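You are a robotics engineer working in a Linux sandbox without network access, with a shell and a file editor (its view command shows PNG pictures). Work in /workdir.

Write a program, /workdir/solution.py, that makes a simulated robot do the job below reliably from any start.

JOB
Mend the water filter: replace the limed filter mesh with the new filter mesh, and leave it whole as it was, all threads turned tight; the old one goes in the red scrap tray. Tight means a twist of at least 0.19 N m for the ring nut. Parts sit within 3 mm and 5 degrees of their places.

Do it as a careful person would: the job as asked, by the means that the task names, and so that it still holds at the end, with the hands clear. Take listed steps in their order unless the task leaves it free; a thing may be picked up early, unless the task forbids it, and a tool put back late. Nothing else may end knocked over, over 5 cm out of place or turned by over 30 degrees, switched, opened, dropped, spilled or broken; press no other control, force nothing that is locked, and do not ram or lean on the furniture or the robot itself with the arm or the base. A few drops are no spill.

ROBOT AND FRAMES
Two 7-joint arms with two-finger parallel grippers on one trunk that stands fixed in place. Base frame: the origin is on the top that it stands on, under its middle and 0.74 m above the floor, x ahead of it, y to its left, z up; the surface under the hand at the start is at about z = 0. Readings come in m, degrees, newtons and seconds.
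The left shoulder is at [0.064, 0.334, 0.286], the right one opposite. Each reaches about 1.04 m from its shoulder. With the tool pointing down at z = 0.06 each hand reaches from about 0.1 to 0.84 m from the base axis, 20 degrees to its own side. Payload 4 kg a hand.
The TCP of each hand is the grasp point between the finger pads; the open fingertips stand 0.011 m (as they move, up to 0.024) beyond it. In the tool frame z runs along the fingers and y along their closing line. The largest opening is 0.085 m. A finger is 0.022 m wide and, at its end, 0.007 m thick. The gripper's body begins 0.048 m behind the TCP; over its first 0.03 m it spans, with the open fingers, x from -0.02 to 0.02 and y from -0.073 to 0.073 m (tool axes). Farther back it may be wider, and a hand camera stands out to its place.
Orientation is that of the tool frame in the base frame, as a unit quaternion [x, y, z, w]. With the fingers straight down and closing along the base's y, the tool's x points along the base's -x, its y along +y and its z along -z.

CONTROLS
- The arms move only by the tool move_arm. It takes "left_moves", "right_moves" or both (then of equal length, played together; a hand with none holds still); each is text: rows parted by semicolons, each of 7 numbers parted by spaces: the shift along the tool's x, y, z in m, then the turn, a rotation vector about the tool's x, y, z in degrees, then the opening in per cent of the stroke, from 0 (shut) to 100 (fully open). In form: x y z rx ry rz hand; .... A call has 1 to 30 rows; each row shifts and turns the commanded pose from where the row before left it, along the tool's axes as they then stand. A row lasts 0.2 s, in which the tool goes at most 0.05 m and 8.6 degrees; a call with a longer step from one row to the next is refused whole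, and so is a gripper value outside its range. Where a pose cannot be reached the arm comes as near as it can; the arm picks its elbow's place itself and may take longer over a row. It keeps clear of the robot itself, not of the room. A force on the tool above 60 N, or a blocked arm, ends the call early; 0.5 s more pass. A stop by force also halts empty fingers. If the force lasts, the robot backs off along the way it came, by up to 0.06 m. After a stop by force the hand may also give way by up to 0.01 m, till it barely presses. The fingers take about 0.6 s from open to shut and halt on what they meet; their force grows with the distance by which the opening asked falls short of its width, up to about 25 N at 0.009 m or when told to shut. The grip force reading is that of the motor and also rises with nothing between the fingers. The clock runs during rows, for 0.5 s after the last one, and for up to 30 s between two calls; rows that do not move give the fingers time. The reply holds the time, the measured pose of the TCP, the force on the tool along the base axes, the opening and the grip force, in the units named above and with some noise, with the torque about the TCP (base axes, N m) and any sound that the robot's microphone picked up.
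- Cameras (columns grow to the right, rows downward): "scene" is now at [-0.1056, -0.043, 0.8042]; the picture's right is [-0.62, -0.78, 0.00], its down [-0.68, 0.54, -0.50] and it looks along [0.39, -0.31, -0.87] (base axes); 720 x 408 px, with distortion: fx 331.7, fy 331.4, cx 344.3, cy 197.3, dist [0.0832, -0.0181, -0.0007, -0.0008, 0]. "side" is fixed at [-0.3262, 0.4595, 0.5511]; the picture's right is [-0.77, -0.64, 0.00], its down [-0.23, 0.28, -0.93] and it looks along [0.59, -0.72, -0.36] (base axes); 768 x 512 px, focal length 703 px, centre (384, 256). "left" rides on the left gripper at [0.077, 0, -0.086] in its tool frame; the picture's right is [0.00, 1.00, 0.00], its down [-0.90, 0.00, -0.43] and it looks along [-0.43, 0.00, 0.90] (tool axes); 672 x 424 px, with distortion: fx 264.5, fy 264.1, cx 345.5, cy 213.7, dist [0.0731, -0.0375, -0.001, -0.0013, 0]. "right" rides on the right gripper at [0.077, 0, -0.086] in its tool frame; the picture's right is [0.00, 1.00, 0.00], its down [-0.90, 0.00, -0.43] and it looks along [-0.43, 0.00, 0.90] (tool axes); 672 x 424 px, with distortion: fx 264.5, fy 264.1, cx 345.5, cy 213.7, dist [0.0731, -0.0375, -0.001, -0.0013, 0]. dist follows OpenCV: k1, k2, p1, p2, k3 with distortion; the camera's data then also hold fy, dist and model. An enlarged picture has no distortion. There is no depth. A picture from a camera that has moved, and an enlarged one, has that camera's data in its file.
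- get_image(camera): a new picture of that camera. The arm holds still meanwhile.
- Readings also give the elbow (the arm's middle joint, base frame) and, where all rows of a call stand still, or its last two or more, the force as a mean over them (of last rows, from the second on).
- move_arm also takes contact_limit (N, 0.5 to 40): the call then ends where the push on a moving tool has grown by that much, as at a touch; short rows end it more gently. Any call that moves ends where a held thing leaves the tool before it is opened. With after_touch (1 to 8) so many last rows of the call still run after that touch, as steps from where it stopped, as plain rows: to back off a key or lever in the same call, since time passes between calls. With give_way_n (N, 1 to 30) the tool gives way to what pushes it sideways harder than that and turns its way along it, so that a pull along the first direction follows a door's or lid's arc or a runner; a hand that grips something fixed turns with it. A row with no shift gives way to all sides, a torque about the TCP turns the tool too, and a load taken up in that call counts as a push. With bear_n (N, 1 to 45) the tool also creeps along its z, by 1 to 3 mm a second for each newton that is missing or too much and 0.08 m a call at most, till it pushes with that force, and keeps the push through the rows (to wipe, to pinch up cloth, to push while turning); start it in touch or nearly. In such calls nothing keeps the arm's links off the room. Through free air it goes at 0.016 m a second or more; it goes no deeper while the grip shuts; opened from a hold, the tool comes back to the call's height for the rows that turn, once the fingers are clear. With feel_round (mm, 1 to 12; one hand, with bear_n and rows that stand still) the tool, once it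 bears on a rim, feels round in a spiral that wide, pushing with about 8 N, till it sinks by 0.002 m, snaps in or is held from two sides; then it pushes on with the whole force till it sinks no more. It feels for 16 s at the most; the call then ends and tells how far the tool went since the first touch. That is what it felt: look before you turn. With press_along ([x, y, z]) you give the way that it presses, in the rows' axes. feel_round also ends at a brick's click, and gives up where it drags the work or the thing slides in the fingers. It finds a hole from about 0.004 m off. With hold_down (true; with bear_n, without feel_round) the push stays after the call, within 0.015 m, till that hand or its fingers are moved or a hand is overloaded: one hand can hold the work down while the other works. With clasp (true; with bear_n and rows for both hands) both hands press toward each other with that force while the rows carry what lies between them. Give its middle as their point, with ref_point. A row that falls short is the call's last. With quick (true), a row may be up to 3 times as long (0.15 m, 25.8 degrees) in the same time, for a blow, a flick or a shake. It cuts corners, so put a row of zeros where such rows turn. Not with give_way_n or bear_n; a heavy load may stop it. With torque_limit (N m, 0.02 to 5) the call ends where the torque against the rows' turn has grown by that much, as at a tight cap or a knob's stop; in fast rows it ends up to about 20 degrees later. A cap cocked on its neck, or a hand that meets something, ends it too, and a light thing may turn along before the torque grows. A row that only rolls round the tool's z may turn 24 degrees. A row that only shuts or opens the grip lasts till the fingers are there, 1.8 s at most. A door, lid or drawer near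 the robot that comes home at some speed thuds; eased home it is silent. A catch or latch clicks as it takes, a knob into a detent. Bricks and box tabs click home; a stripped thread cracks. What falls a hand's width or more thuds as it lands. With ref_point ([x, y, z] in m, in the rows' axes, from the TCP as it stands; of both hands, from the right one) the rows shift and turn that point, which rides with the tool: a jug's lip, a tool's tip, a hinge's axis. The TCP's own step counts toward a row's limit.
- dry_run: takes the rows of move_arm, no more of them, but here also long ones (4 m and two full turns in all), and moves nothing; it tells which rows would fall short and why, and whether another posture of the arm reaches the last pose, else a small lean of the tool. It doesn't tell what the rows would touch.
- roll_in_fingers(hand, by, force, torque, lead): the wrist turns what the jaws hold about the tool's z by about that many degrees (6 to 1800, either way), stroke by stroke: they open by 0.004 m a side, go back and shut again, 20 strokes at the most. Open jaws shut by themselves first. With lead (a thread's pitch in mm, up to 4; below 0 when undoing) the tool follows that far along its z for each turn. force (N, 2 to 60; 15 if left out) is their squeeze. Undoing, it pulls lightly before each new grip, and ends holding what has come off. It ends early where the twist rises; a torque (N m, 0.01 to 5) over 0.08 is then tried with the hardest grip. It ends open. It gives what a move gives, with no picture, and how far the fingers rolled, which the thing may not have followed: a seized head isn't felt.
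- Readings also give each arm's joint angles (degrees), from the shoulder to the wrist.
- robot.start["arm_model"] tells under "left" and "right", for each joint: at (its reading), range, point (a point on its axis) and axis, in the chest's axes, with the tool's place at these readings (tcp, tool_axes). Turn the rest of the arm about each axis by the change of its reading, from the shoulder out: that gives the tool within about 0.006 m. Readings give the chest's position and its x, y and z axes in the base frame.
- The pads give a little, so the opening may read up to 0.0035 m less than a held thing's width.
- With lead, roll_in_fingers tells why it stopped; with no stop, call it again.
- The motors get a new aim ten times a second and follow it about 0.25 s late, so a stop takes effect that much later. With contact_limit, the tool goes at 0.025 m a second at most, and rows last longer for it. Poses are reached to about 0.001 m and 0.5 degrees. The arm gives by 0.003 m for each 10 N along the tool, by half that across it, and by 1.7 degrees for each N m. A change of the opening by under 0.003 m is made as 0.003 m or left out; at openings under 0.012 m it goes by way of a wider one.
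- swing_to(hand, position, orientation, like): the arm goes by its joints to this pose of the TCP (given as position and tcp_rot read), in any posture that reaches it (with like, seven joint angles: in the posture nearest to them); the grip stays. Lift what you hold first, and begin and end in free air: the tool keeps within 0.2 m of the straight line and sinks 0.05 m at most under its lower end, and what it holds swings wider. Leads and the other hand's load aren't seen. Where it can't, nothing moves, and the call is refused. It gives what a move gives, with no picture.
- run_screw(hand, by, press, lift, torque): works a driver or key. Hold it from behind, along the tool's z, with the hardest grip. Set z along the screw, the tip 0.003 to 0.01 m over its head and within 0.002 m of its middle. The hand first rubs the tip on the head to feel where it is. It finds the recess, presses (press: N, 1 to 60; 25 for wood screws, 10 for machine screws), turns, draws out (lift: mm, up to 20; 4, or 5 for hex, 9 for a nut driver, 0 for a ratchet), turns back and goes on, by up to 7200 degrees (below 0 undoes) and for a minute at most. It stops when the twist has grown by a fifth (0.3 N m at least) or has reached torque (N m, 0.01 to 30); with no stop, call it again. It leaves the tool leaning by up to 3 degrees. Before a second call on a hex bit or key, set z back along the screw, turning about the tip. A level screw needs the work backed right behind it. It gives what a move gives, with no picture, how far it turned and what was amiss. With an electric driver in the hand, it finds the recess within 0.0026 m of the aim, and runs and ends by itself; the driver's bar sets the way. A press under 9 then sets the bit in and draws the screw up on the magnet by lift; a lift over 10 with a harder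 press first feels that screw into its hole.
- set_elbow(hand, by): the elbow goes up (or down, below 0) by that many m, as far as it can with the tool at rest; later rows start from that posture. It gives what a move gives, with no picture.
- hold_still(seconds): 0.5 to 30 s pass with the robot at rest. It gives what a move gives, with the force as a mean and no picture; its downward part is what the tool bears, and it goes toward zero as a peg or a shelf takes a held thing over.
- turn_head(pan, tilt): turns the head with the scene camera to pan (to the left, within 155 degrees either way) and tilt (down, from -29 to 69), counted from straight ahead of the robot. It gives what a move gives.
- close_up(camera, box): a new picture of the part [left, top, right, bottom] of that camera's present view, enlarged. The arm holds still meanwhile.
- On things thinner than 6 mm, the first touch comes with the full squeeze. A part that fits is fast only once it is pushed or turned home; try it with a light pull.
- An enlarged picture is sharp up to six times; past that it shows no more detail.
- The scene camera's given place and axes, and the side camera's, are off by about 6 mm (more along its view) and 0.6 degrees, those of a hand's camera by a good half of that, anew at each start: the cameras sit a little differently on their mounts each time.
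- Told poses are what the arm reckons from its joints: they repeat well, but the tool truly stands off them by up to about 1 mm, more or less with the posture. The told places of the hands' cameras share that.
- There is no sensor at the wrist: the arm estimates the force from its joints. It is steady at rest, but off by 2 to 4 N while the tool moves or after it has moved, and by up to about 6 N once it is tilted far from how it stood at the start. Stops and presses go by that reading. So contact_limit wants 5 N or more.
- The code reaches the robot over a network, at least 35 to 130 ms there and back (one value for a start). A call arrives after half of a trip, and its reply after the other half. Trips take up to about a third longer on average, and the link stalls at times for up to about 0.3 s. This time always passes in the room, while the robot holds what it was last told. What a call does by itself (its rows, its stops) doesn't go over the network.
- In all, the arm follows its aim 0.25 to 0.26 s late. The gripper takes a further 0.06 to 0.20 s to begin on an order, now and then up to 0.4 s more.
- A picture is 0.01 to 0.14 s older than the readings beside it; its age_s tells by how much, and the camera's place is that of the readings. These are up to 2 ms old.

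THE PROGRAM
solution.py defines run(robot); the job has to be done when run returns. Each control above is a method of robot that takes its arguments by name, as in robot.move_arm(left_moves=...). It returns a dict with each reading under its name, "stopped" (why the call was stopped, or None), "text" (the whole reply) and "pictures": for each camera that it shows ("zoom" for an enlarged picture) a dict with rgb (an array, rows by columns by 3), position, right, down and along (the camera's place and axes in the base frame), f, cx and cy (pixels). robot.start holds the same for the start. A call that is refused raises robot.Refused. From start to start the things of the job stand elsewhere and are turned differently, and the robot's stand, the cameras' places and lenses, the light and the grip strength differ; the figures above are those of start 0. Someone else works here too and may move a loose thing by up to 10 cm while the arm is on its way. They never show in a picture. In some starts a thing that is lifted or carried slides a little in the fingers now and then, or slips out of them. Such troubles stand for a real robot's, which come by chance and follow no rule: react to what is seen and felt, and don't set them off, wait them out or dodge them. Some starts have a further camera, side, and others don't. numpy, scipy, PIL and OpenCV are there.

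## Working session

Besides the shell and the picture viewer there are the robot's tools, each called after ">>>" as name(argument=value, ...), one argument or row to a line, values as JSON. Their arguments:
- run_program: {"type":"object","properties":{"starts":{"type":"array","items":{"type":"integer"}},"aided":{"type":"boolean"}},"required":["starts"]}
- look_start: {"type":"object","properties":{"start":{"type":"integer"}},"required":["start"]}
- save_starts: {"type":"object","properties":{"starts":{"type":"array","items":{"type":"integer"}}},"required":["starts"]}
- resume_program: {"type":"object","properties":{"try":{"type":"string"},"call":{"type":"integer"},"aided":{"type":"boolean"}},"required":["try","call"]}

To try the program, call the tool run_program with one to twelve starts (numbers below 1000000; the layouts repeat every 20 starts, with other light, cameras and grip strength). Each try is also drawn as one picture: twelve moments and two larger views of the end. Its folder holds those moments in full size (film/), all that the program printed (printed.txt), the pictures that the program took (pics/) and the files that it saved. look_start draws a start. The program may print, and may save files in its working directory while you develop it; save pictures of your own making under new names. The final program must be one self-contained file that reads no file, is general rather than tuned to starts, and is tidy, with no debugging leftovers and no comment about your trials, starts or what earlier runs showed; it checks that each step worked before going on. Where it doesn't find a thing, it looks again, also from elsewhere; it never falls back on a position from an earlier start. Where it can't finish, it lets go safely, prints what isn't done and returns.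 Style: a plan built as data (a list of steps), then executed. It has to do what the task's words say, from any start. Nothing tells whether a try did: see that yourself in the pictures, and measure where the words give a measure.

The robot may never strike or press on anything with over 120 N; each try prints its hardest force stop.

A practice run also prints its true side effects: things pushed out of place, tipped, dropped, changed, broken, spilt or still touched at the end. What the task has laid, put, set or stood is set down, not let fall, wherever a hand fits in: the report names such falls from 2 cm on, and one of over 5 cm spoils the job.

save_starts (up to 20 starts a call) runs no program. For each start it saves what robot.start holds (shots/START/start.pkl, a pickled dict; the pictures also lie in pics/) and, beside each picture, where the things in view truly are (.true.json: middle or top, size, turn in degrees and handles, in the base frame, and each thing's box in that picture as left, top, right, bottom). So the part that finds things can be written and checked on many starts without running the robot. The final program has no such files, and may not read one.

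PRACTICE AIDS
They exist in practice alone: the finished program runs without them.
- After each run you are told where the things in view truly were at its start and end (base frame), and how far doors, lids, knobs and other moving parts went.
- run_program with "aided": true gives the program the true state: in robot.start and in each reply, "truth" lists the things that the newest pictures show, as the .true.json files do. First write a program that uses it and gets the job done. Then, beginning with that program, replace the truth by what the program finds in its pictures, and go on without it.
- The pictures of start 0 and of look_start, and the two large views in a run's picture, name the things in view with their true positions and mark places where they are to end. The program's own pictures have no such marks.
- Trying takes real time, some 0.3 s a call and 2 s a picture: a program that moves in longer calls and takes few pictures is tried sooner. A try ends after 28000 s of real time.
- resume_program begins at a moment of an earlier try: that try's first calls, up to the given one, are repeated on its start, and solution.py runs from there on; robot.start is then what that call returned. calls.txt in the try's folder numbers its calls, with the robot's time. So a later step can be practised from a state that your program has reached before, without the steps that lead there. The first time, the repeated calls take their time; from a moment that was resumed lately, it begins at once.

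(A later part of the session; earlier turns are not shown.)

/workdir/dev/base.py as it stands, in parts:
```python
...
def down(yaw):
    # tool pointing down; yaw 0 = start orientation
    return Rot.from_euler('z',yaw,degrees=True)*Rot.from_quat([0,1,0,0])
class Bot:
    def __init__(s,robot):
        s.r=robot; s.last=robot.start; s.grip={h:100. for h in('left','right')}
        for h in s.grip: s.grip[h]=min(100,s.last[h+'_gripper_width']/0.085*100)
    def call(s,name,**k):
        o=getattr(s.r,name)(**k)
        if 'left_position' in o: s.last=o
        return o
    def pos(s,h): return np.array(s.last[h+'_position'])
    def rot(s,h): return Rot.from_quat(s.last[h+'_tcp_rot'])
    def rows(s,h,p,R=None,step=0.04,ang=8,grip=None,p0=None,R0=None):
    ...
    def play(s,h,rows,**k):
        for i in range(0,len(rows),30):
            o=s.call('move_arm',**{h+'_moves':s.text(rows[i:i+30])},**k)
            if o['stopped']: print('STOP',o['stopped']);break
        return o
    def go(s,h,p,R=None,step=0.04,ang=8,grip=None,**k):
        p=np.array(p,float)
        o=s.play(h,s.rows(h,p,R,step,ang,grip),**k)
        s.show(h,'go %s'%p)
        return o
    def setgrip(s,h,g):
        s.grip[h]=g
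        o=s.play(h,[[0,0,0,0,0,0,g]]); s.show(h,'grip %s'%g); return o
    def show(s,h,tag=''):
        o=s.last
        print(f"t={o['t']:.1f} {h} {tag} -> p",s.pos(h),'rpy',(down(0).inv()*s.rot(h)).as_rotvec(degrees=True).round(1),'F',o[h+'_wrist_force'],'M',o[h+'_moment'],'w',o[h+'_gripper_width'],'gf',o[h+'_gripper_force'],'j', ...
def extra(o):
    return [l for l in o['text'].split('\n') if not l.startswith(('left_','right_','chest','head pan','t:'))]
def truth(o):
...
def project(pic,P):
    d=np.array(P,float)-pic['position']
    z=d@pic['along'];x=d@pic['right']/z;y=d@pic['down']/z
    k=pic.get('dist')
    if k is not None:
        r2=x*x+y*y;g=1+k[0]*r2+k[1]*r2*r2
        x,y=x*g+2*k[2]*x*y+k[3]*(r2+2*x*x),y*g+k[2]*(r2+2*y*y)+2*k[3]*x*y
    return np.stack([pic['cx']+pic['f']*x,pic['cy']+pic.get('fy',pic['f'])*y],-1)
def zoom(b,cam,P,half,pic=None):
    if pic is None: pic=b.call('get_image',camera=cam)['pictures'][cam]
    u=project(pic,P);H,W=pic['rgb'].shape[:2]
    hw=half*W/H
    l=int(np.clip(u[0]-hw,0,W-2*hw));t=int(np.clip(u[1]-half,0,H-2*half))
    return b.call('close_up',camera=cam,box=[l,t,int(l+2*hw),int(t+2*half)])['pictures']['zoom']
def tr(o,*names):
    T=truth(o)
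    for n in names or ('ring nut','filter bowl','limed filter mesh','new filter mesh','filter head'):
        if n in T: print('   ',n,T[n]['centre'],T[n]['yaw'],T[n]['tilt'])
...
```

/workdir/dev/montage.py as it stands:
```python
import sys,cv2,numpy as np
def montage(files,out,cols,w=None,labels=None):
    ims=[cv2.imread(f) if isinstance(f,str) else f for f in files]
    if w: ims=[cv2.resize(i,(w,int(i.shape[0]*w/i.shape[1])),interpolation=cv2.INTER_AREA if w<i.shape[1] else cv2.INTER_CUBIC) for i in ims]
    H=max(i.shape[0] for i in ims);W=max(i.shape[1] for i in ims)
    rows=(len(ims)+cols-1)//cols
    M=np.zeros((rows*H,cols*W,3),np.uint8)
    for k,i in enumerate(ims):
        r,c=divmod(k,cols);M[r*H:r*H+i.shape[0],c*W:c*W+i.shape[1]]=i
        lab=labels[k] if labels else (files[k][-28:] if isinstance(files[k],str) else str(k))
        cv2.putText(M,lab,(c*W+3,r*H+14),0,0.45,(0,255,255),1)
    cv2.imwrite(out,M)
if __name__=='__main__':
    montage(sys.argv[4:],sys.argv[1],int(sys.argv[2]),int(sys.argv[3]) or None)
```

```bash
cd /workdir; cut -c1-160 runs/007_start1/printed.txt | grep -v "new filter" ; cd runs/007_start1/pics; python3 ../../../dev/montage.py /workdir/view/a.png 3 600 *zoom.png
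```

```text
t=100.6 left go [ 0.215 -0.1    0.155] -> p [ 0.2142 -0.0998  0.1552] rpy [ 0.4  0.2 50.3] F [0.6, -2.0, 0.0] M [0.43, 0.11, -0.17] w 0.0581 gf 34.9 j [104.8, 3
    ring nut [0.214, -0.099, 0.136] 130.0 0
    filter bowl [0.215, -0.1, 0.079] -91.0 0
    limed filter mesh [0.215, -0.099, 0.07] -90.0 0
    filter head [0.215, -0.1, 0.032] -90.0 0
t=103.9 left go [ 0.215 -0.1    0.155] -> p [ 0.2148 -0.0999  0.1547] rpy [  0.   -0.2 149.6] F [-0.2, -0.2, 0.3] M [0.08, 0.14, -0.07] w 0.0581 gf 34.8 j [89.8
t=106.6 left go [ 0.335 -0.15   0.155] -> p [ 0.3358 -0.1506  0.1549] rpy [   0.3   -0.  -129.8] F [-0.2, 0.2, -0.9] M [0.0, -0.02, 0.09] w 0.0581 gf 34.5 j [63
t=108.4 left go [ 0.335 -0.15   0.04 ] -> p [ 0.3337 -0.1506  0.0404] rpy [   0.1   -0.  -129.9] F [-0.1, -0.1, 0.5] M [0.02, 0.15, -0.03] w 0.0581 gf 34.6 j [6
    ring nut [0.334, -0.15, 0.021] -50.0 0
    filter bowl [0.215, -0.1, 0.079] -91.0 0
    limed filter mesh [0.215, -0.099, 0.07] -90.0 0
    filter head [0.215, -0.1, 0.032] -90.0 0
STOP stopped in row 10 (left hand): the force on the tool changed by as much as was asked; the commanded pose now lies on the row's line, as far along as the to
t=111.1 left go [ 0.335 -0.15   0.02 ] -> p [ 0.3345 -0.1499  0.0276] rpy [   0.1   -0.  -129.9] F [-1.9, -0.2, -1.2] M [-0.02, -0.17, 0.15] w 0.0581 gf 34.4 j 
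["left joints allow a turn about the tool's z of: [230.0, -210.0]", "stopped in row 10 (left hand): the force on the tool changed by as much as was asked; the c
    ring nut [0.335, -0.15, 0.009] -50.0 0
    filter bowl [0.215, -0.1, 0.079] -91.0 0
    limed filter mesh [0.215, -0.099, 0.07] -90.0 0
    filter head [0.215, -0.1, 0.032] -90.0 0
t=112.3 left grip 90 -> p [ 0.3345 -0.1499  0.0275] rpy [   0.1   -0.  -129.9] F [-2.1, -0.5, -1.7] M [-0.01, -0.21, 0.16] w 0.0766 gf 0.0 j [63.8, 50.5, 6.4, 8
t=114.3 left go [ 0.335 -0.15   0.16 ] -> p [ 0.3362 -0.1499  0.1604] rpy [  -0.4   -0.1 -129.9] F [-0.1, 0.7, 0.3] M [-0.08, 0.01, -0.18] w 0.0766 gf 0.0 j [63
t=116.3 left go [ 0.215 -0.1    0.16 ] -> p [ 0.2143 -0.1007  0.1594] rpy [   0.6    0.1 -129.9] F [1.3, -2.1, -3.7] M [0.18, 0.23, -0.17] w 0.0766 gf 0.1 j [74
t=117.8 left go [ 0.215 -0.1    0.1  ] -> p [ 0.2145 -0.0992  0.0992] rpy [  -0.4   -0.3 -130. ] F [-2.8, -1.0, 2.0] M [0.1, -0.29, 0.0] w 0.0595 gf 0.1 j [74.1
t=119.0 left grip 0 -> p [ 0.215  -0.0994  0.0997] rpy [  -0.4    0.  -129.9] F [0.3, -0.1, 1.0] M [0.0, 0.16, 0.0] w 0.0357 gf 34.7 j [74.0, 34.3, 6.2, 101.2, 
t=120.9 left go [ 0.215 -0.1    0.11 ] -> p [ 0.2152 -0.1001  0.1099] rpy [  -0.4    0.  -129.9] F [-1.3, -0.1, -1.3] M [0.08, 0.09, -0.14] w 0.0357 gf 35.1 j [
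    ring nut [0.335, -0.15, 0.009] -50.0 0
    filter bowl [0.216, -0.1, 0.089] -90.0 1
    limed filter mesh [0.215, -0.099, 0.07] -90.0 0
    filter head [0.215, -0.1, 0.032] -90.0 0
t=123.1 left go [ 0.215 -0.1    0.18 ] -> p [ 0.2147 -0.0998  0.1806] rpy [   0.3   -0.3 -130. ] F [-0.7, -1.4, -1.4] M [0.43, -0.27, -0.31] w 0.0357 gf 34.4 j 
    ring nut [0.335, -0.15, 0.009] -50.0 0
    filter bowl [0.215, -0.1, 0.16] -90.0 1
    limed filter mesh [0.215, -0.099, 0.07] -90.0 0
    filter head [0.215, -0.1, 0.032] -90.0 0
t=125.3 left go [ 0.335 -0.04   0.18 ] -> p [ 0.3347 -0.04    0.1799] rpy [   0.3   -0.1 -130.5] F [-1.5, -0.7, -2.6] M [0.13, -0.12, 0.08] w 0.0357 gf 35.0 j [
t=127.1 left go [ 0.335 -0.04   0.065] -> p [ 0.3337 -0.04    0.0647] rpy [  -0.     0.1 -130. ] F [-1.2, 0.2, 0.9] M [-0.07, -0.13, 0.03] w 0.0357 gf 34.7 j [5
STOP stopped in row 8 (left hand): the force on the tool changed by as much as was asked; the commanded pose now lies on the row's line, as far along as the too
t=129.4 left go [ 0.335 -0.04   0.045] -> p [ 0.3347 -0.0401  0.0537] rpy [   0.1   -0.  -130. ] F [0.1, 1.6, 1.5] M [-0.18, 0.15, 0.03] w 0.0357 gf 34.9 j [57.
["left joints allow a turn about the tool's z of: [230.0, -230.0]", "stopped in row 8 (left hand): the force on the tool changed by as much as was asked; the co
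    ring nut [0.335, -0.15, 0.009] -50.0 0
    filter bowl [0.335, -0.04, 0.033] -90.0 1
    limed filter mesh [0.215, -0.099, 0.07] -90.0 0
    filter head [0.215, -0.1, 0.032] -90.0 0
t=130.8 left grip 70 -> p [ 0.3347 -0.0401  0.0537] rpy [   0.1   -0.  -130. ] F [0.1, 1.4, 1.3] M [-0.19, 0.12, 0.01] w 0.0598 gf 0.1 j [57.5, 39.4, 6.5, 102.8
t=132.2 left go [ 0.335 -0.04   0.12 ] -> p [ 0.3357 -0.0402  0.1206] rpy [  -0.     0.1 -130. ] F [-0.8, -0.3, -1.5] M [-0.14, -0.19, -0.04] w 0.0598 gf 0.1 j 
t=134.5 left go [ 0.215 -0.1    0.16 ] -> p [ 0.2145 -0.0988  0.1603] rpy [  -0.3    0.1 -129.7] F [-1.8, 1.2, 0.1] M [-0.1, -0.11, -0.08] w 0.0598 gf 0.1 j [73
t=136.0 left go [ 0.215 -0.1    0.095] -> p [ 0.215  -0.1001  0.0947] rpy [  -0.3    0.1 -129.7] F [-0.6, 0.2, 2.7] M [-0.1, -0.13, -0.13] w 0.0469 gf 0.0 j [73
t=137.2 left grip 0 -> p [ 0.2148 -0.1001  0.0947] rpy [  -0.    -0.1 -130.2] F [2.2, 0.2, -0.2] M [0.02, 0.47, -0.15] w 0.0248 gf 34.9 j [73.6, 34.7, 5.2, 101.
t=138.7 left go [ 0.2148 -0.1001  0.0977] -> p [ 0.2146 -0.1003  0.0978] rpy [   0.1   -0.  -129.7] F [0.2, 0.3, -2.9] M [-0.02, 0.22, -0.14] w 0.0248 gf 35.0 j
    limed filter mesh [0.215, -0.1, 0.074] -90.0 0
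    filter head [0.215, -0.1, 0.032] -90.0 0
t=140.1 left go [ 0.2146 -0.1003  0.1008] -> p [ 0.2149 -0.1003  0.1012] rpy [  -0.6    0.1 -130.2] F [0.1, -0.4, -0.8] M [0.07, 0.12, 0.05] w 0.0248 gf 34.7 j 
    limed filter mesh [0.215, -0.1, 0.077] -90.0 1
    filter head [0.215, -0.1, 0.032] -90.0 0
t=141.4 left go [ 0.2149 -0.1003  0.1042] -> p [ 0.2147 -0.1004  0.1046] rpy [   0.1   -0.  -130.2] F [-0.2, -0.8, 0.5] M [0.34, -0.02, 0.11] w 0.0248 gf 35.1 j
    limed filter mesh [0.215, -0.1, 0.081] -90.0 0
    filter head [0.215, -0.1, 0.032] -90.0 0
t=142.8 left go [ 0.2147 -0.1004  0.1076] -> p [ 0.2146 -0.1003  0.107 ] rpy [   0.1   -0.1 -129.7] F [-0.2, -0.8, -0.8] M [0.22, -0.01, 0.06] w 0.0248 gf 34.9 
    limed filter mesh [0.215, -0.1, 0.083] -90.0 0
    filter head [0.215, -0.1, 0.032] -90.0 0
t=144.6 left go [ 0.215 -0.1    0.16 ] -> p [ 0.2151 -0.1     0.1606] rpy [   0.1   -0.  -129.7] F [0.9, 1.2, 0.0] M [-0.24, 0.11, 0.03] w 0.0248 gf 35.0 j [74.
```

View /workdir/view/a.png

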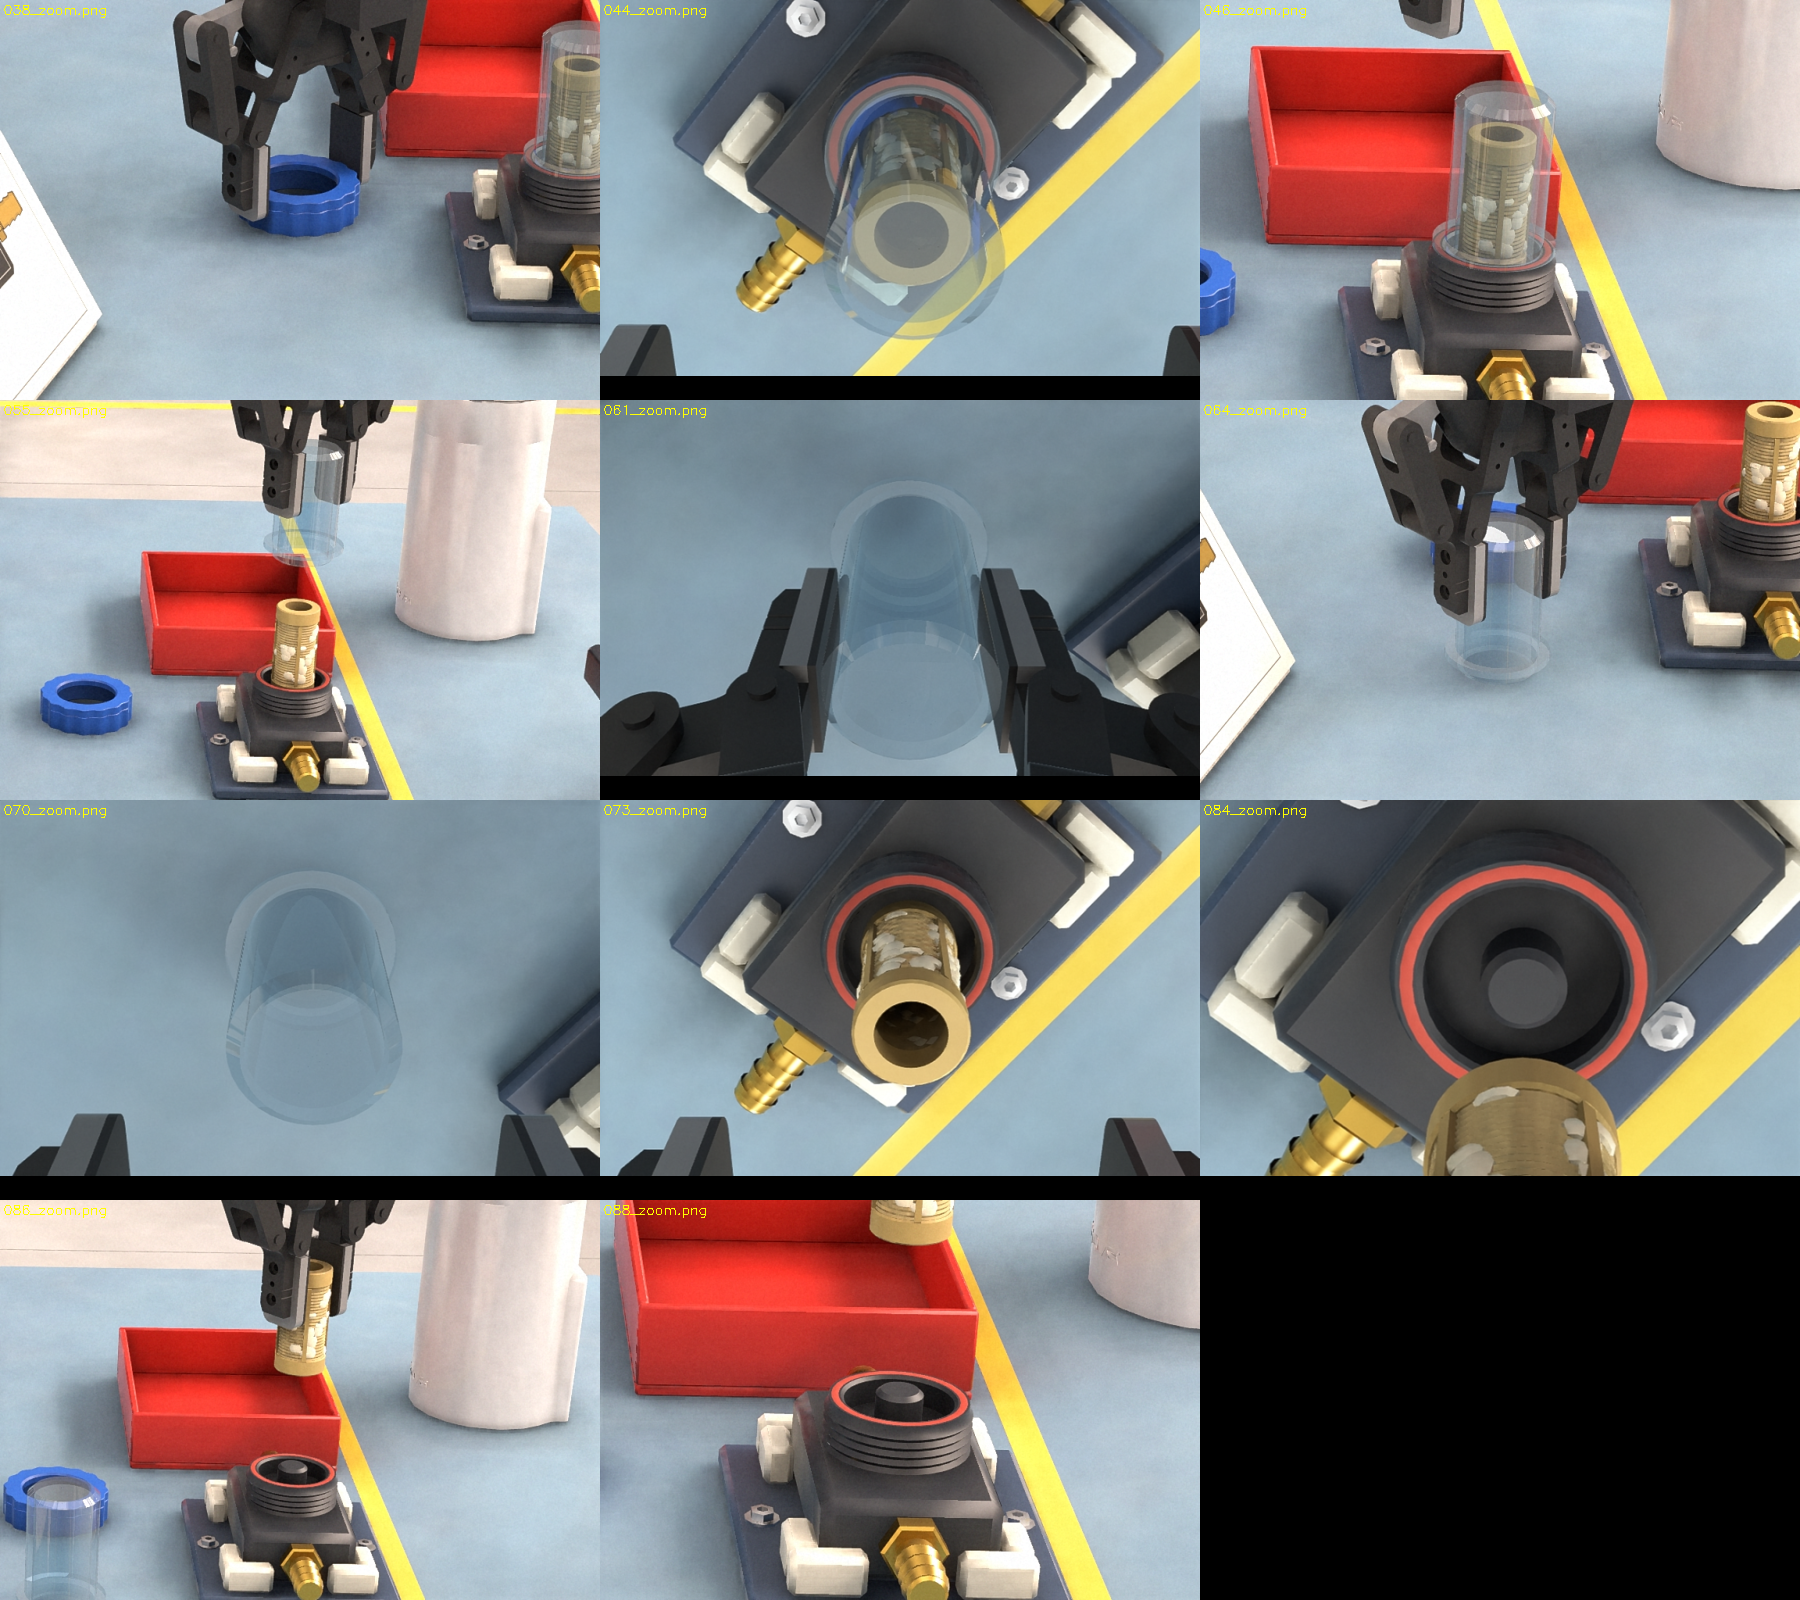

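```bash
cd /workdir; python3 - <<'E'
s=open('dev/base.py').read()
s=s.replace("""'M',o[h+'_moment'],'w',o[h+'_gripper_width'],'gf',o[h+'_gripper_force'],'j',o[h+'_joint angles'])""","""'Mz',o[h+'_moment'][2],'w',o[h+'_gripper_width'],*(['j',o[h+'_joint angles']] if s.verbose else []))""")
s=s.replace("class Bot:\n","class Bot:\n    verbose=False;quiet=False\n").replace("        s.show(h,'go %s'%p)\n","        if not s.quiet or k or o['stopped']: s.show(h,'go')\n").replace("print('STOP',o['stopped'])","print('STOP',o['stopped'][:90])")
s=s.replace("('left_','right_','chest','head pan','t:')","('left_','right_','chest','head pan','t:','left joints','right joints','stopped in row')")
open('dev/base.py','w').write(s)
E
cat > dev/e3.py <<'E'
def run(robot):
    b=Bot(robot);h='left';b.grip[h]=0;b.quiet=True
    c=np.array([.215,-.1,.052])
    R=b.rot(h);R=down(-230)
    b.go(h,[.23,-.27,0.16],R,step=0.02)
    b.go(h,[.23,-.27,0.065],R,step=0.02)
    o=b.go(h,[.23,-.27,0.05],R,step=0.002,contact_limit=5)
    b.setgrip(h,55);tr(b.last,'limed filter mesh')
    b.go(h,[.23,-.27,0.2],R,step=0.02)
    m=np.array([.243,.177,0])
    b.go(h,m+[0,0,.2],R)
    b.go(h,m+[0,0,.12],R)
    zoom(b,h,m+[0,0,.03],60)
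    zoom(b,'side',m+[0,0,.03],43)
    b.go(h,m+[0,0,.052],R,step=0.02)
    b.setgrip(h,0)
    b.go(h,m+[0,0,.16],R,step=0.02)
    b.go(h,[c[0],c[1],0.16],R,step=0.02)
    b.go(h,[c[0],c[1],0.125],R,step=0.02)
    zoom(b,h,b.pos(h)-[0,0,.04],100)
    tr(b.last,'new filter mesh')
    for off in (0.003,0.002,0.001,0):
        b.go(h,[c[0]+off,c[1],0.112],R,step=0.02)
        b.go(h,[c[0]+off,c[1],0.112],R,step=0.02)
        b.go(h,[c[0]+off,c[1],0.088],R,step=0.002,contact_limit=5);tr(b.last,'new filter mesh','filter head')
        if off: b.go(h,b.pos(h)+[0,0,.015],R,step=0.003)
    b.setgrip(h,55);tr(b.last,'new filter mesh')
    b.go(h,[c[0],c[1],0.16],R,step=0.02)
    zoom(b,h,c+[0,0,.02],60)
    b.go(h,[.335,-.04,0.16],R,step=0.02,grip=70)
    b.go(h,[.335,-.04,0.054],R,step=0.02)
    b.setgrip(h,0)
    b.go(h,[.335,-.04,0.175],R,step=0.02)
    b.go(h,[c[0],c[1],0.175],R,step=0.02)
    b.go(h,[c[0],c[1],0.175],R,step=0.02)
    zoom(b,h,b.pos(h)-[0,0,.04],100)
    b.go(h,[c[0],c[1],0.115],R,step=0.005,contact_limit=5)
    zoom(b,h,b.pos(h)-[0,0,.04],100)
    for off in (0.003,0.002,0.001,0):
        b.go(h,[c[0]+off,c[1],0.112],R,step=0.02)
        b.go(h,[c[0]+off,c[1],0.112],R,step=0.02)
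        b.go(h,[c[0]+off,c[1],0.092],R,step=0.002,contact_limit=5);tr(b.last,'filter bowl','filter head')
        if off: b.go(h,b.pos(h)+[0,0,.01],R,step=0.003)
    b.setgrip(h,70);tr(b.last,'filter bowl')
    b.go(h,[c[0],c[1],0.16],R,step=0.02)
    zoom(b,h,c+[0,0,.02],60)
    b.go(h,[.335,-.15,0.16],R,step=0.02,grip=90)
    b.go(h,[.335,-.15,0.026],R,step=0.02)
    b.setgrip(h,0)
    b.go(h,[.335,-.15,0.15],R,step=0.02)
    b.go(h,[c[0],c[1],0.15],R,step=0.02)
    b.go(h,[c[0],c[1],0.15],R,step=0.02)
    zoom(b,h,b.pos(h)-[0,0,.02],120)
    b.go(h,[c[0],c[1],0.085],R,step=0.004,contact_limit=5);tr(b.last,'ring nut')
    b.go(h,[c[0],c[1],0.066],R,step=0.002,contact_limit=5);tr(b.last,'ring nut')
    zoom(b,'side',c+[0,0,.02],60)
    o=b.call('roll_in_fingers',hand=h,by=1080,force=25,lead=3.0,torque=0.4);b.show(h);print(extra(o));tr(o)
    zoom(b,'side',c+[0,0,.02],60)
E
cat dev/base.py dev/e3.py > solution.py; tail -1 runs/007_start1/calls.txt
```

```text
75 145.1 s close_up
```

>>> resume_program(
  try="runs/007_start1",
  call=75,
  aided=true,
)

```text
start 1: the program ran to its end; ended at 303 s after 82 calls; force stops 0; side effects: none; picture: runs/008_start1/film.png
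truly, at the start (base frame, m): new filter mesh middle [0.243, 0.177, 0.027], turned -146.0 degrees; filter bowl middle [0.215, -0.1, 0.079], turned -90.0 degrees; ring nut middle [0.215, -0.1, 0.052], turned -90.0 degrees; limed filter mesh middle [0.215, -0.1, 0.07], turned -90.0 degrees; red scrap tray top [0.23, -0.29, 0.004], turned -90.0 degrees; leaflet middle [0.576, 0.14, 0.133], turned -108.0 degrees; filter head middle [0.215, -0.1, 0.032], turned -90.0 degrees; scrap tray middle [0.23, -0.29, 0.018], turned -90.0 degrees
truly, at the end (base frame, m): new filter mesh middle [0.215, -0.1, 0.07], turned -144.0 degrees; filter bowl middle [0.215, -0.1, 0.079], turned -91.0 degrees; ring nut middle [0.215, -0.1, 0.052], turned -47.0 degrees; limed filter mesh middle [0.231, -0.271, 0.031], turned -90.0 degrees; red scrap tray top [0.23, -0.29, 0.004], turned -90.0 degrees; filter head middle [0.215, -0.1, 0.032], turned -90.0 degrees; scrap tray middle [0.23, -0.29, 0.018], turned -90.0 degrees; leaflet middle [0.576, 0.14, 0.133], turned -108.0 degrees
 go -> p [ 0.2145 -0.1004  0.1138] rpy [  -0.1    0.4 -130.1] F [0.2, -1.1, 0.2] Mz 0.0 w 0.036
STOP stopped in row 4 (left hand): the force on the tool changed by as much as was asked; the c
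t=208.8 left go -> p [ 0.2183 -0.0995  0.1082] rpy [   0.6    0.1 -129.9] F [-1.4, -1.3, -0.2] Mz -0.07 w 0.036
    filter bowl [0.219, -0.1, 0.087] -91.0 0
    filter head [0.216, -0.1, 0.033] -90.0 3
STOP stopped in row 6 (left hand): the force on the tool changed by as much as was asked; the c
t=213.6 left go -> p [ 0.216  -0.1001  0.1048] rpy [   0.1    0.4 -129.9] F [0.6, -0.3, -1.7] Mz -0.12 w 0.036
    filter bowl [0.217, -0.1, 0.084] -91.0 0
    filter head [0.215, -0.1, 0.032] -90.0 0
STOP stopped in row 8 (left hand): the force on the tool changed by as much as was asked; the c
t=218.9 left go -> p [ 0.215  -0.1003  0.0999] rpy [  -0.3    0.  -130.2] F [-1.3, -0.1, 1.7] Mz -0.04 w 0.036
    filter bowl [0.216, -0.1, 0.079] -90.0 0
    filter head [0.215, -0.1, 0.032] -90.0 0
STOP stopped in row 9 (left hand): the force on the tool changed by as much as was asked; the c
t=224.1 left go -> p [ 0.2146 -0.0997  0.1   ] rpy [  -0.1    0.6 -130.2] F [-0.8, 0.5, 2.8] Mz 0.16 w 0.036
    filter bowl [0.216, -0.1, 0.079] -90.0 0
    filter head [0.215, -0.1, 0.032] -90.0 0
t=225.1 left grip 70 -> p [ 0.2146 -0.0997  0.0999] rpy [  -0.1    0.6 -130.2] F [-0.8, 0.4, 2.1] Mz 0.15 w 0.0595
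    filter bowl [0.216, -0.1, 0.079] -90.0 0
t=232.2 left grip 0 -> p [ 0.3343 -0.1502  0.0267] rpy [  -0.    -0.1 -130.1] F [-0.6, -0.1, 0.5] Mz -0.21 w 0.0581
STOP stopped in row 9 (left hand): the force on the tool changed by as much as was asked; the c
t=239.4 left go -> p [ 0.215  -0.1004  0.1236] rpy [   0.1   -0.  -130.1] F [-0.2, -0.7, -0.4] Mz -0.04 w 0.0581
    ring nut [0.216, -0.1, 0.105] -50.0 0
STOP stopped in row 26 (left hand): the force on the tool changed by as much as was asked; the 
t=245.1 left go -> p [ 0.2143 -0.1006  0.076 ] rpy [   0.3   -0.  -130.1] F [-0.9, 0.4, 0.4] Mz -0.07 w 0.0581
    ring nut [0.215, -0.1, 0.058] -50.0 0
t=302.9 left  -> p [ 0.2137 -0.1005  0.0714] rpy [ 0.3 -0.6 -7.5] F [-1.0, 0.0, 1.0] Mz -0.06 w 0.0721
['fingers rolled: 706.0', 'strokes: 6', 'stopped: the twist at the wrist rose to the torque asked for']
    ring nut [0.215, -0.1, 0.052] -47.0 0
    filter bowl [0.215, -0.1, 0.079] -91.0 0
    limed filter mesh [0.231, -0.271, 0.031] -90.0 0
    new filter mesh [0.215, -0.1, 0.07] -144.0 0
    filter head [0.215, -0.1, 0.032] -90.0 0
```

```bash
cd /workdir; cut -c1-160 runs/008_start1/printed.txt | head -40; cd runs/008_start1/pics; python3 ../../../dev/montage.py /workdir/view/a.png 3 600 *zoom.png
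```

```text
STOP stopped in row 8 (left hand): the force on the tool changed by as much as was asked; the c
t=154.3 left go -> p [ 0.2299 -0.2704  0.0555] rpy [  -0.4    0.3 -130.1] F [-0.7, 0.7, 1.4] Mz -0.14 w 0.0248
t=155.2 left grip 55 -> p [ 0.2299 -0.2704  0.0553] rpy [  -0.6    0.3 -130.1] F [-0.5, 0.6, 1.0] Mz -0.14 w 0.0469
    limed filter mesh [0.231, -0.271, 0.031] -90.0 0
t=163.3 left grip 0 -> p [0.2433 0.1766 0.0524] rpy [  -0.1    0.3 -130.1] F [-0.9, 0.5, 1.6] Mz 0.07 w 0.0248
    new filter mesh [0.215, -0.099, 0.101] -146.0 0
STOP stopped in row 6 (left hand): the force on the tool changed by as much as was asked; the c
t=172.9 left go -> p [ 0.2182 -0.0995  0.1065] rpy [   0.3   -0.  -129.6] F [-0.9, 0.1, 0.3] Mz -0.04 w 0.0248
    new filter mesh [0.219, -0.099, 0.082] -146.0 0
    filter head [0.215, -0.1, 0.032] -90.0 0
STOP stopped in row 7 (left hand): the force on the tool changed by as much as was asked; the c
t=177.9 left go -> p [ 0.2159 -0.1004  0.1044] rpy [  -0.3    0.3 -129.9] F [-0.4, -0.1, 0.4] Mz -0.07 w 0.0248
    new filter mesh [0.216, -0.1, 0.08] -146.0 0
    filter head [0.215, -0.1, 0.032] -90.0 0
STOP stopped in row 11 (left hand): the force on the tool changed by as much as was asked; the 
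t=183.8 left go -> p [ 0.2156 -0.1005  0.0953] rpy [  -0.1    0.3 -129.9] F [-1.3, 0.1, -0.6] Mz 0.0 w 0.0248
    new filter mesh [0.216, -0.1, 0.071] -146.0 0
    filter head [0.215, -0.1, 0.032] -90.0 0
STOP stopped in row 12 (left hand): the force on the tool changed by as much as was asked; the 
t=190.0 left go -> p [ 0.215  -0.1     0.0945] rpy [   0.3    0.3 -129.9] F [-1.2, -2.3, 3.1] Mz 0.05 w 0.0248
    new filter mesh [0.215, -0.099, 0.07] -146.0 0
    filter head [0.215, -0.1, 0.032] -90.0 0
t=191.2 left grip 55 -> p [ 0.215  -0.1     0.0945] rpy [   0.1    0.1 -129.9] F [-0.7, -0.7, 2.2] Mz 0.03 w 0.0469
    new filter mesh [0.215, -0.099, 0.07] -146.0 0
t=197.7 left grip 0 -> p [ 0.3352 -0.0399  0.0539] rpy [  -0.    -0.1 -130. ] F [-0.2, -0.4, 1.6] Mz -0.07 w 0.036
t=205.7 left go -> p [ 0.2145 -0.1004  0.1138] rpy [  -0.1    0.4 -130.1] F [0.2, -1.1, 0.2] Mz 0.0 w 0.036
STOP stopped in row 4 (left hand): the force on the tool changed by as much as was asked; the c
t=208.8 left go -> p [ 0.2183 -0.0995  0.1082] rpy [   0.6    0.1 -129.9] F [-1.4, -1.3, -0.2] Mz -0.07 w 0.036
    filter bowl [0.219, -0.1, 0.087] -91.0 0
    filter head [0.216, -0.1, 0.033] -90.0 3
STOP stopped in row 6 (left hand): the force on the tool changed by as much as was asked; the c
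t=213.6 left go -> p [ 0.216  -0.1001  0.1048] rpy [   0.1    0.4 -129.9] F [0.6, -0.3, -1.7] Mz -0.12 w 0.036
    filter bowl [0.217, -0.1, 0.084] -91.0 0
    filter head [0.215, -0.1, 0.032] -90.0 0
STOP stopped in row 8 (left hand): the force on the tool changed by as much as was asked; the c
t=218.9 left go -> p [ 0.215  -0.1003  0.0999] rpy [  -0.3    0.  -130.2] F [-1.3, -0.1, 1.7] Mz -0.04 w 0.036
    filter bowl [0.216, -0.1, 0.079] -90.0 0
    filter head [0.215, -0.1, 0.032] -90.0 0
STOP stopped in row 9 (left hand): the force on the tool changed by as much as was asked; the c
t=224.1 left go -> p [ 0.2146 -0.0997  0.1   ] rpy [  -0.1    0.6 -130.2] F [-0.8, 0.5, 2.8] Mz 0.16 w 0.036
```

View /workdir/view/a.png

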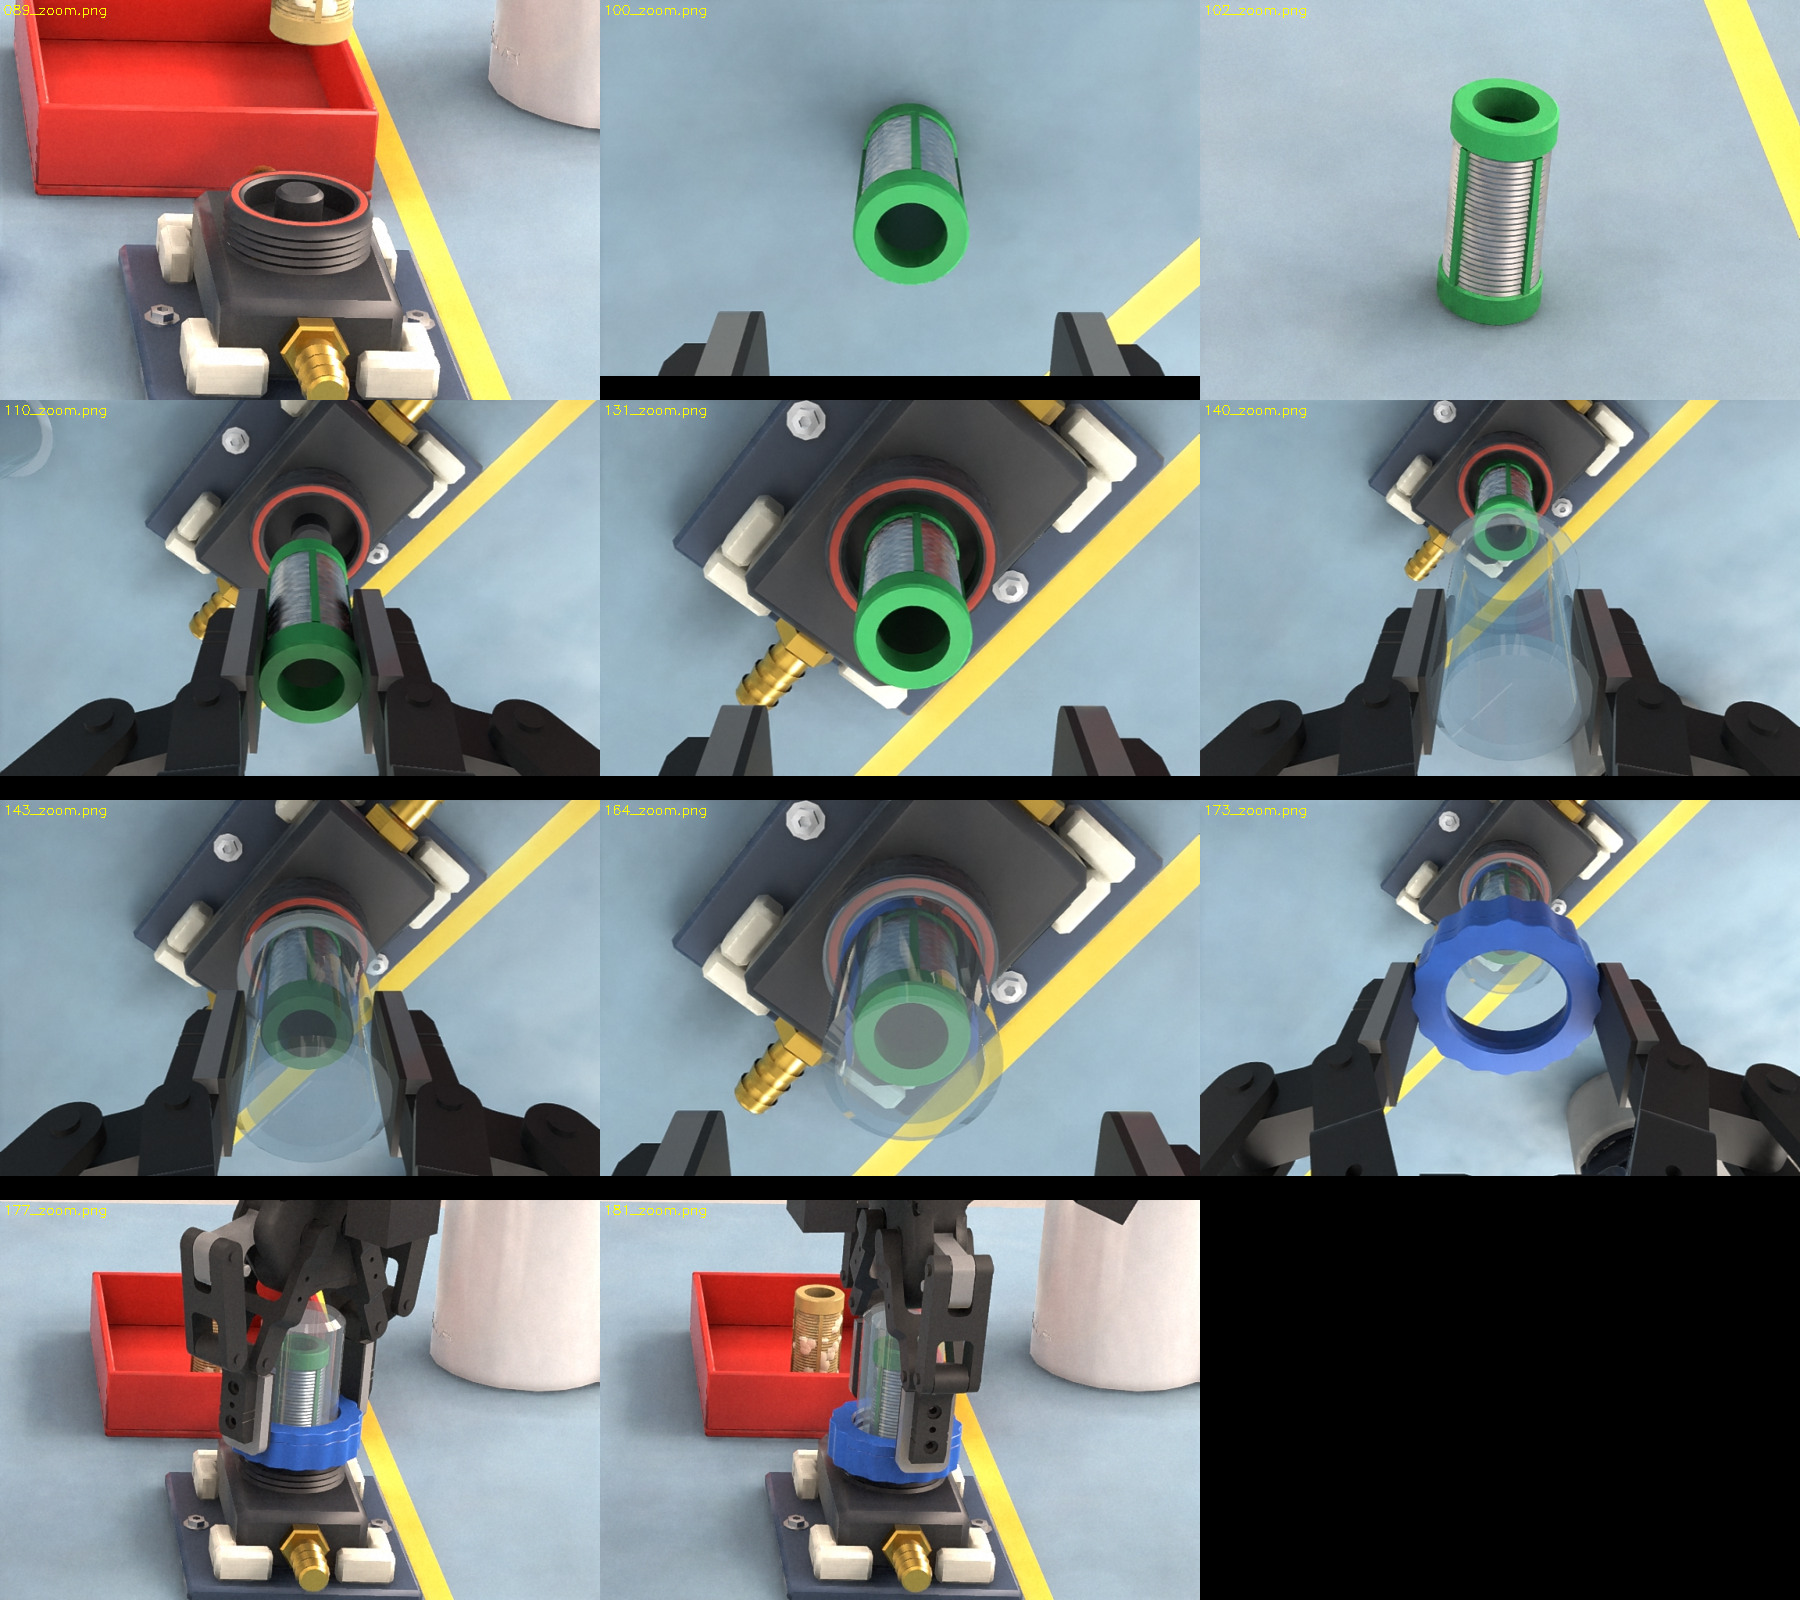

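```bash
cd /workdir; cat > dev/overlay.py <<'E'
import sys,pickle,numpy as np,cv2
sys.path.insert(0,'dev')
from base import *
from montage import montage
HAND=[(0,.03,0,.02),(0,-.03,0,.02),(0,.045,-.05,.03),(0,-.045,-.05,.03),(0,0,-.085,.042),(.078,0,-.095,.032),(-.05,0,-.085,.028),(0,0,-.135,.045),(.055,.025,-.15,.028),(.055,-.025,-.15,.028),(0,0,-.19,.045),(0,0,-.25,.05),(0,0,-.31,.06)]
ims=[]
for s in (8,14,2,7,16,19):
    d=pickle.load(open(f'shots/{s}/start.pkl','rb'));pic=d['pictures']['side'];im=pic['rgb'][:,:,::-1].copy()
    def ball(P,r,c):
        u=project(pic,P);z=(np.array(P)-pic['position'])@pic['along']
        if z>0.05: cv2.circle(im,tuple(int(v) for v in u),int(r*pic['f']/z),c,1)
    for h in('left','right'):
        R=Rot.from_quat(d[h+'_tcp_rot']);p=np.array(d[h+'_position'])
        for x,y,z,r in HAND: ball(p+R.apply([x,y,z]),r,(0,255,0))
        pts=np.array(d['arm_model'][h]['point'])+d['chest position']
        for a,b_ in((np.r_[pts[0,:2],0],pts[1]),(pts[1],pts[3]),(pts[3],pts[5])):
            for t in np.linspace(0,1,6): ball(a+(b_-a)*t,.055,(0,0,255))
    for t in np.linspace(0,1,12): ball(np.array([0,0,.12])*(1-t)+t*np.array([-.15,0,.78]),.03,(255,0,255))
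    for P,r in(((0,0,.03),.05),((.04,0,.09),.03),((-.06,0,.09),.04)): ball(P,r,(255,255,0))
    ims.append(im)
montage(ims,'view/a.png',2)
E
python3 dev/overlay.py
```

```text
(no output)
```

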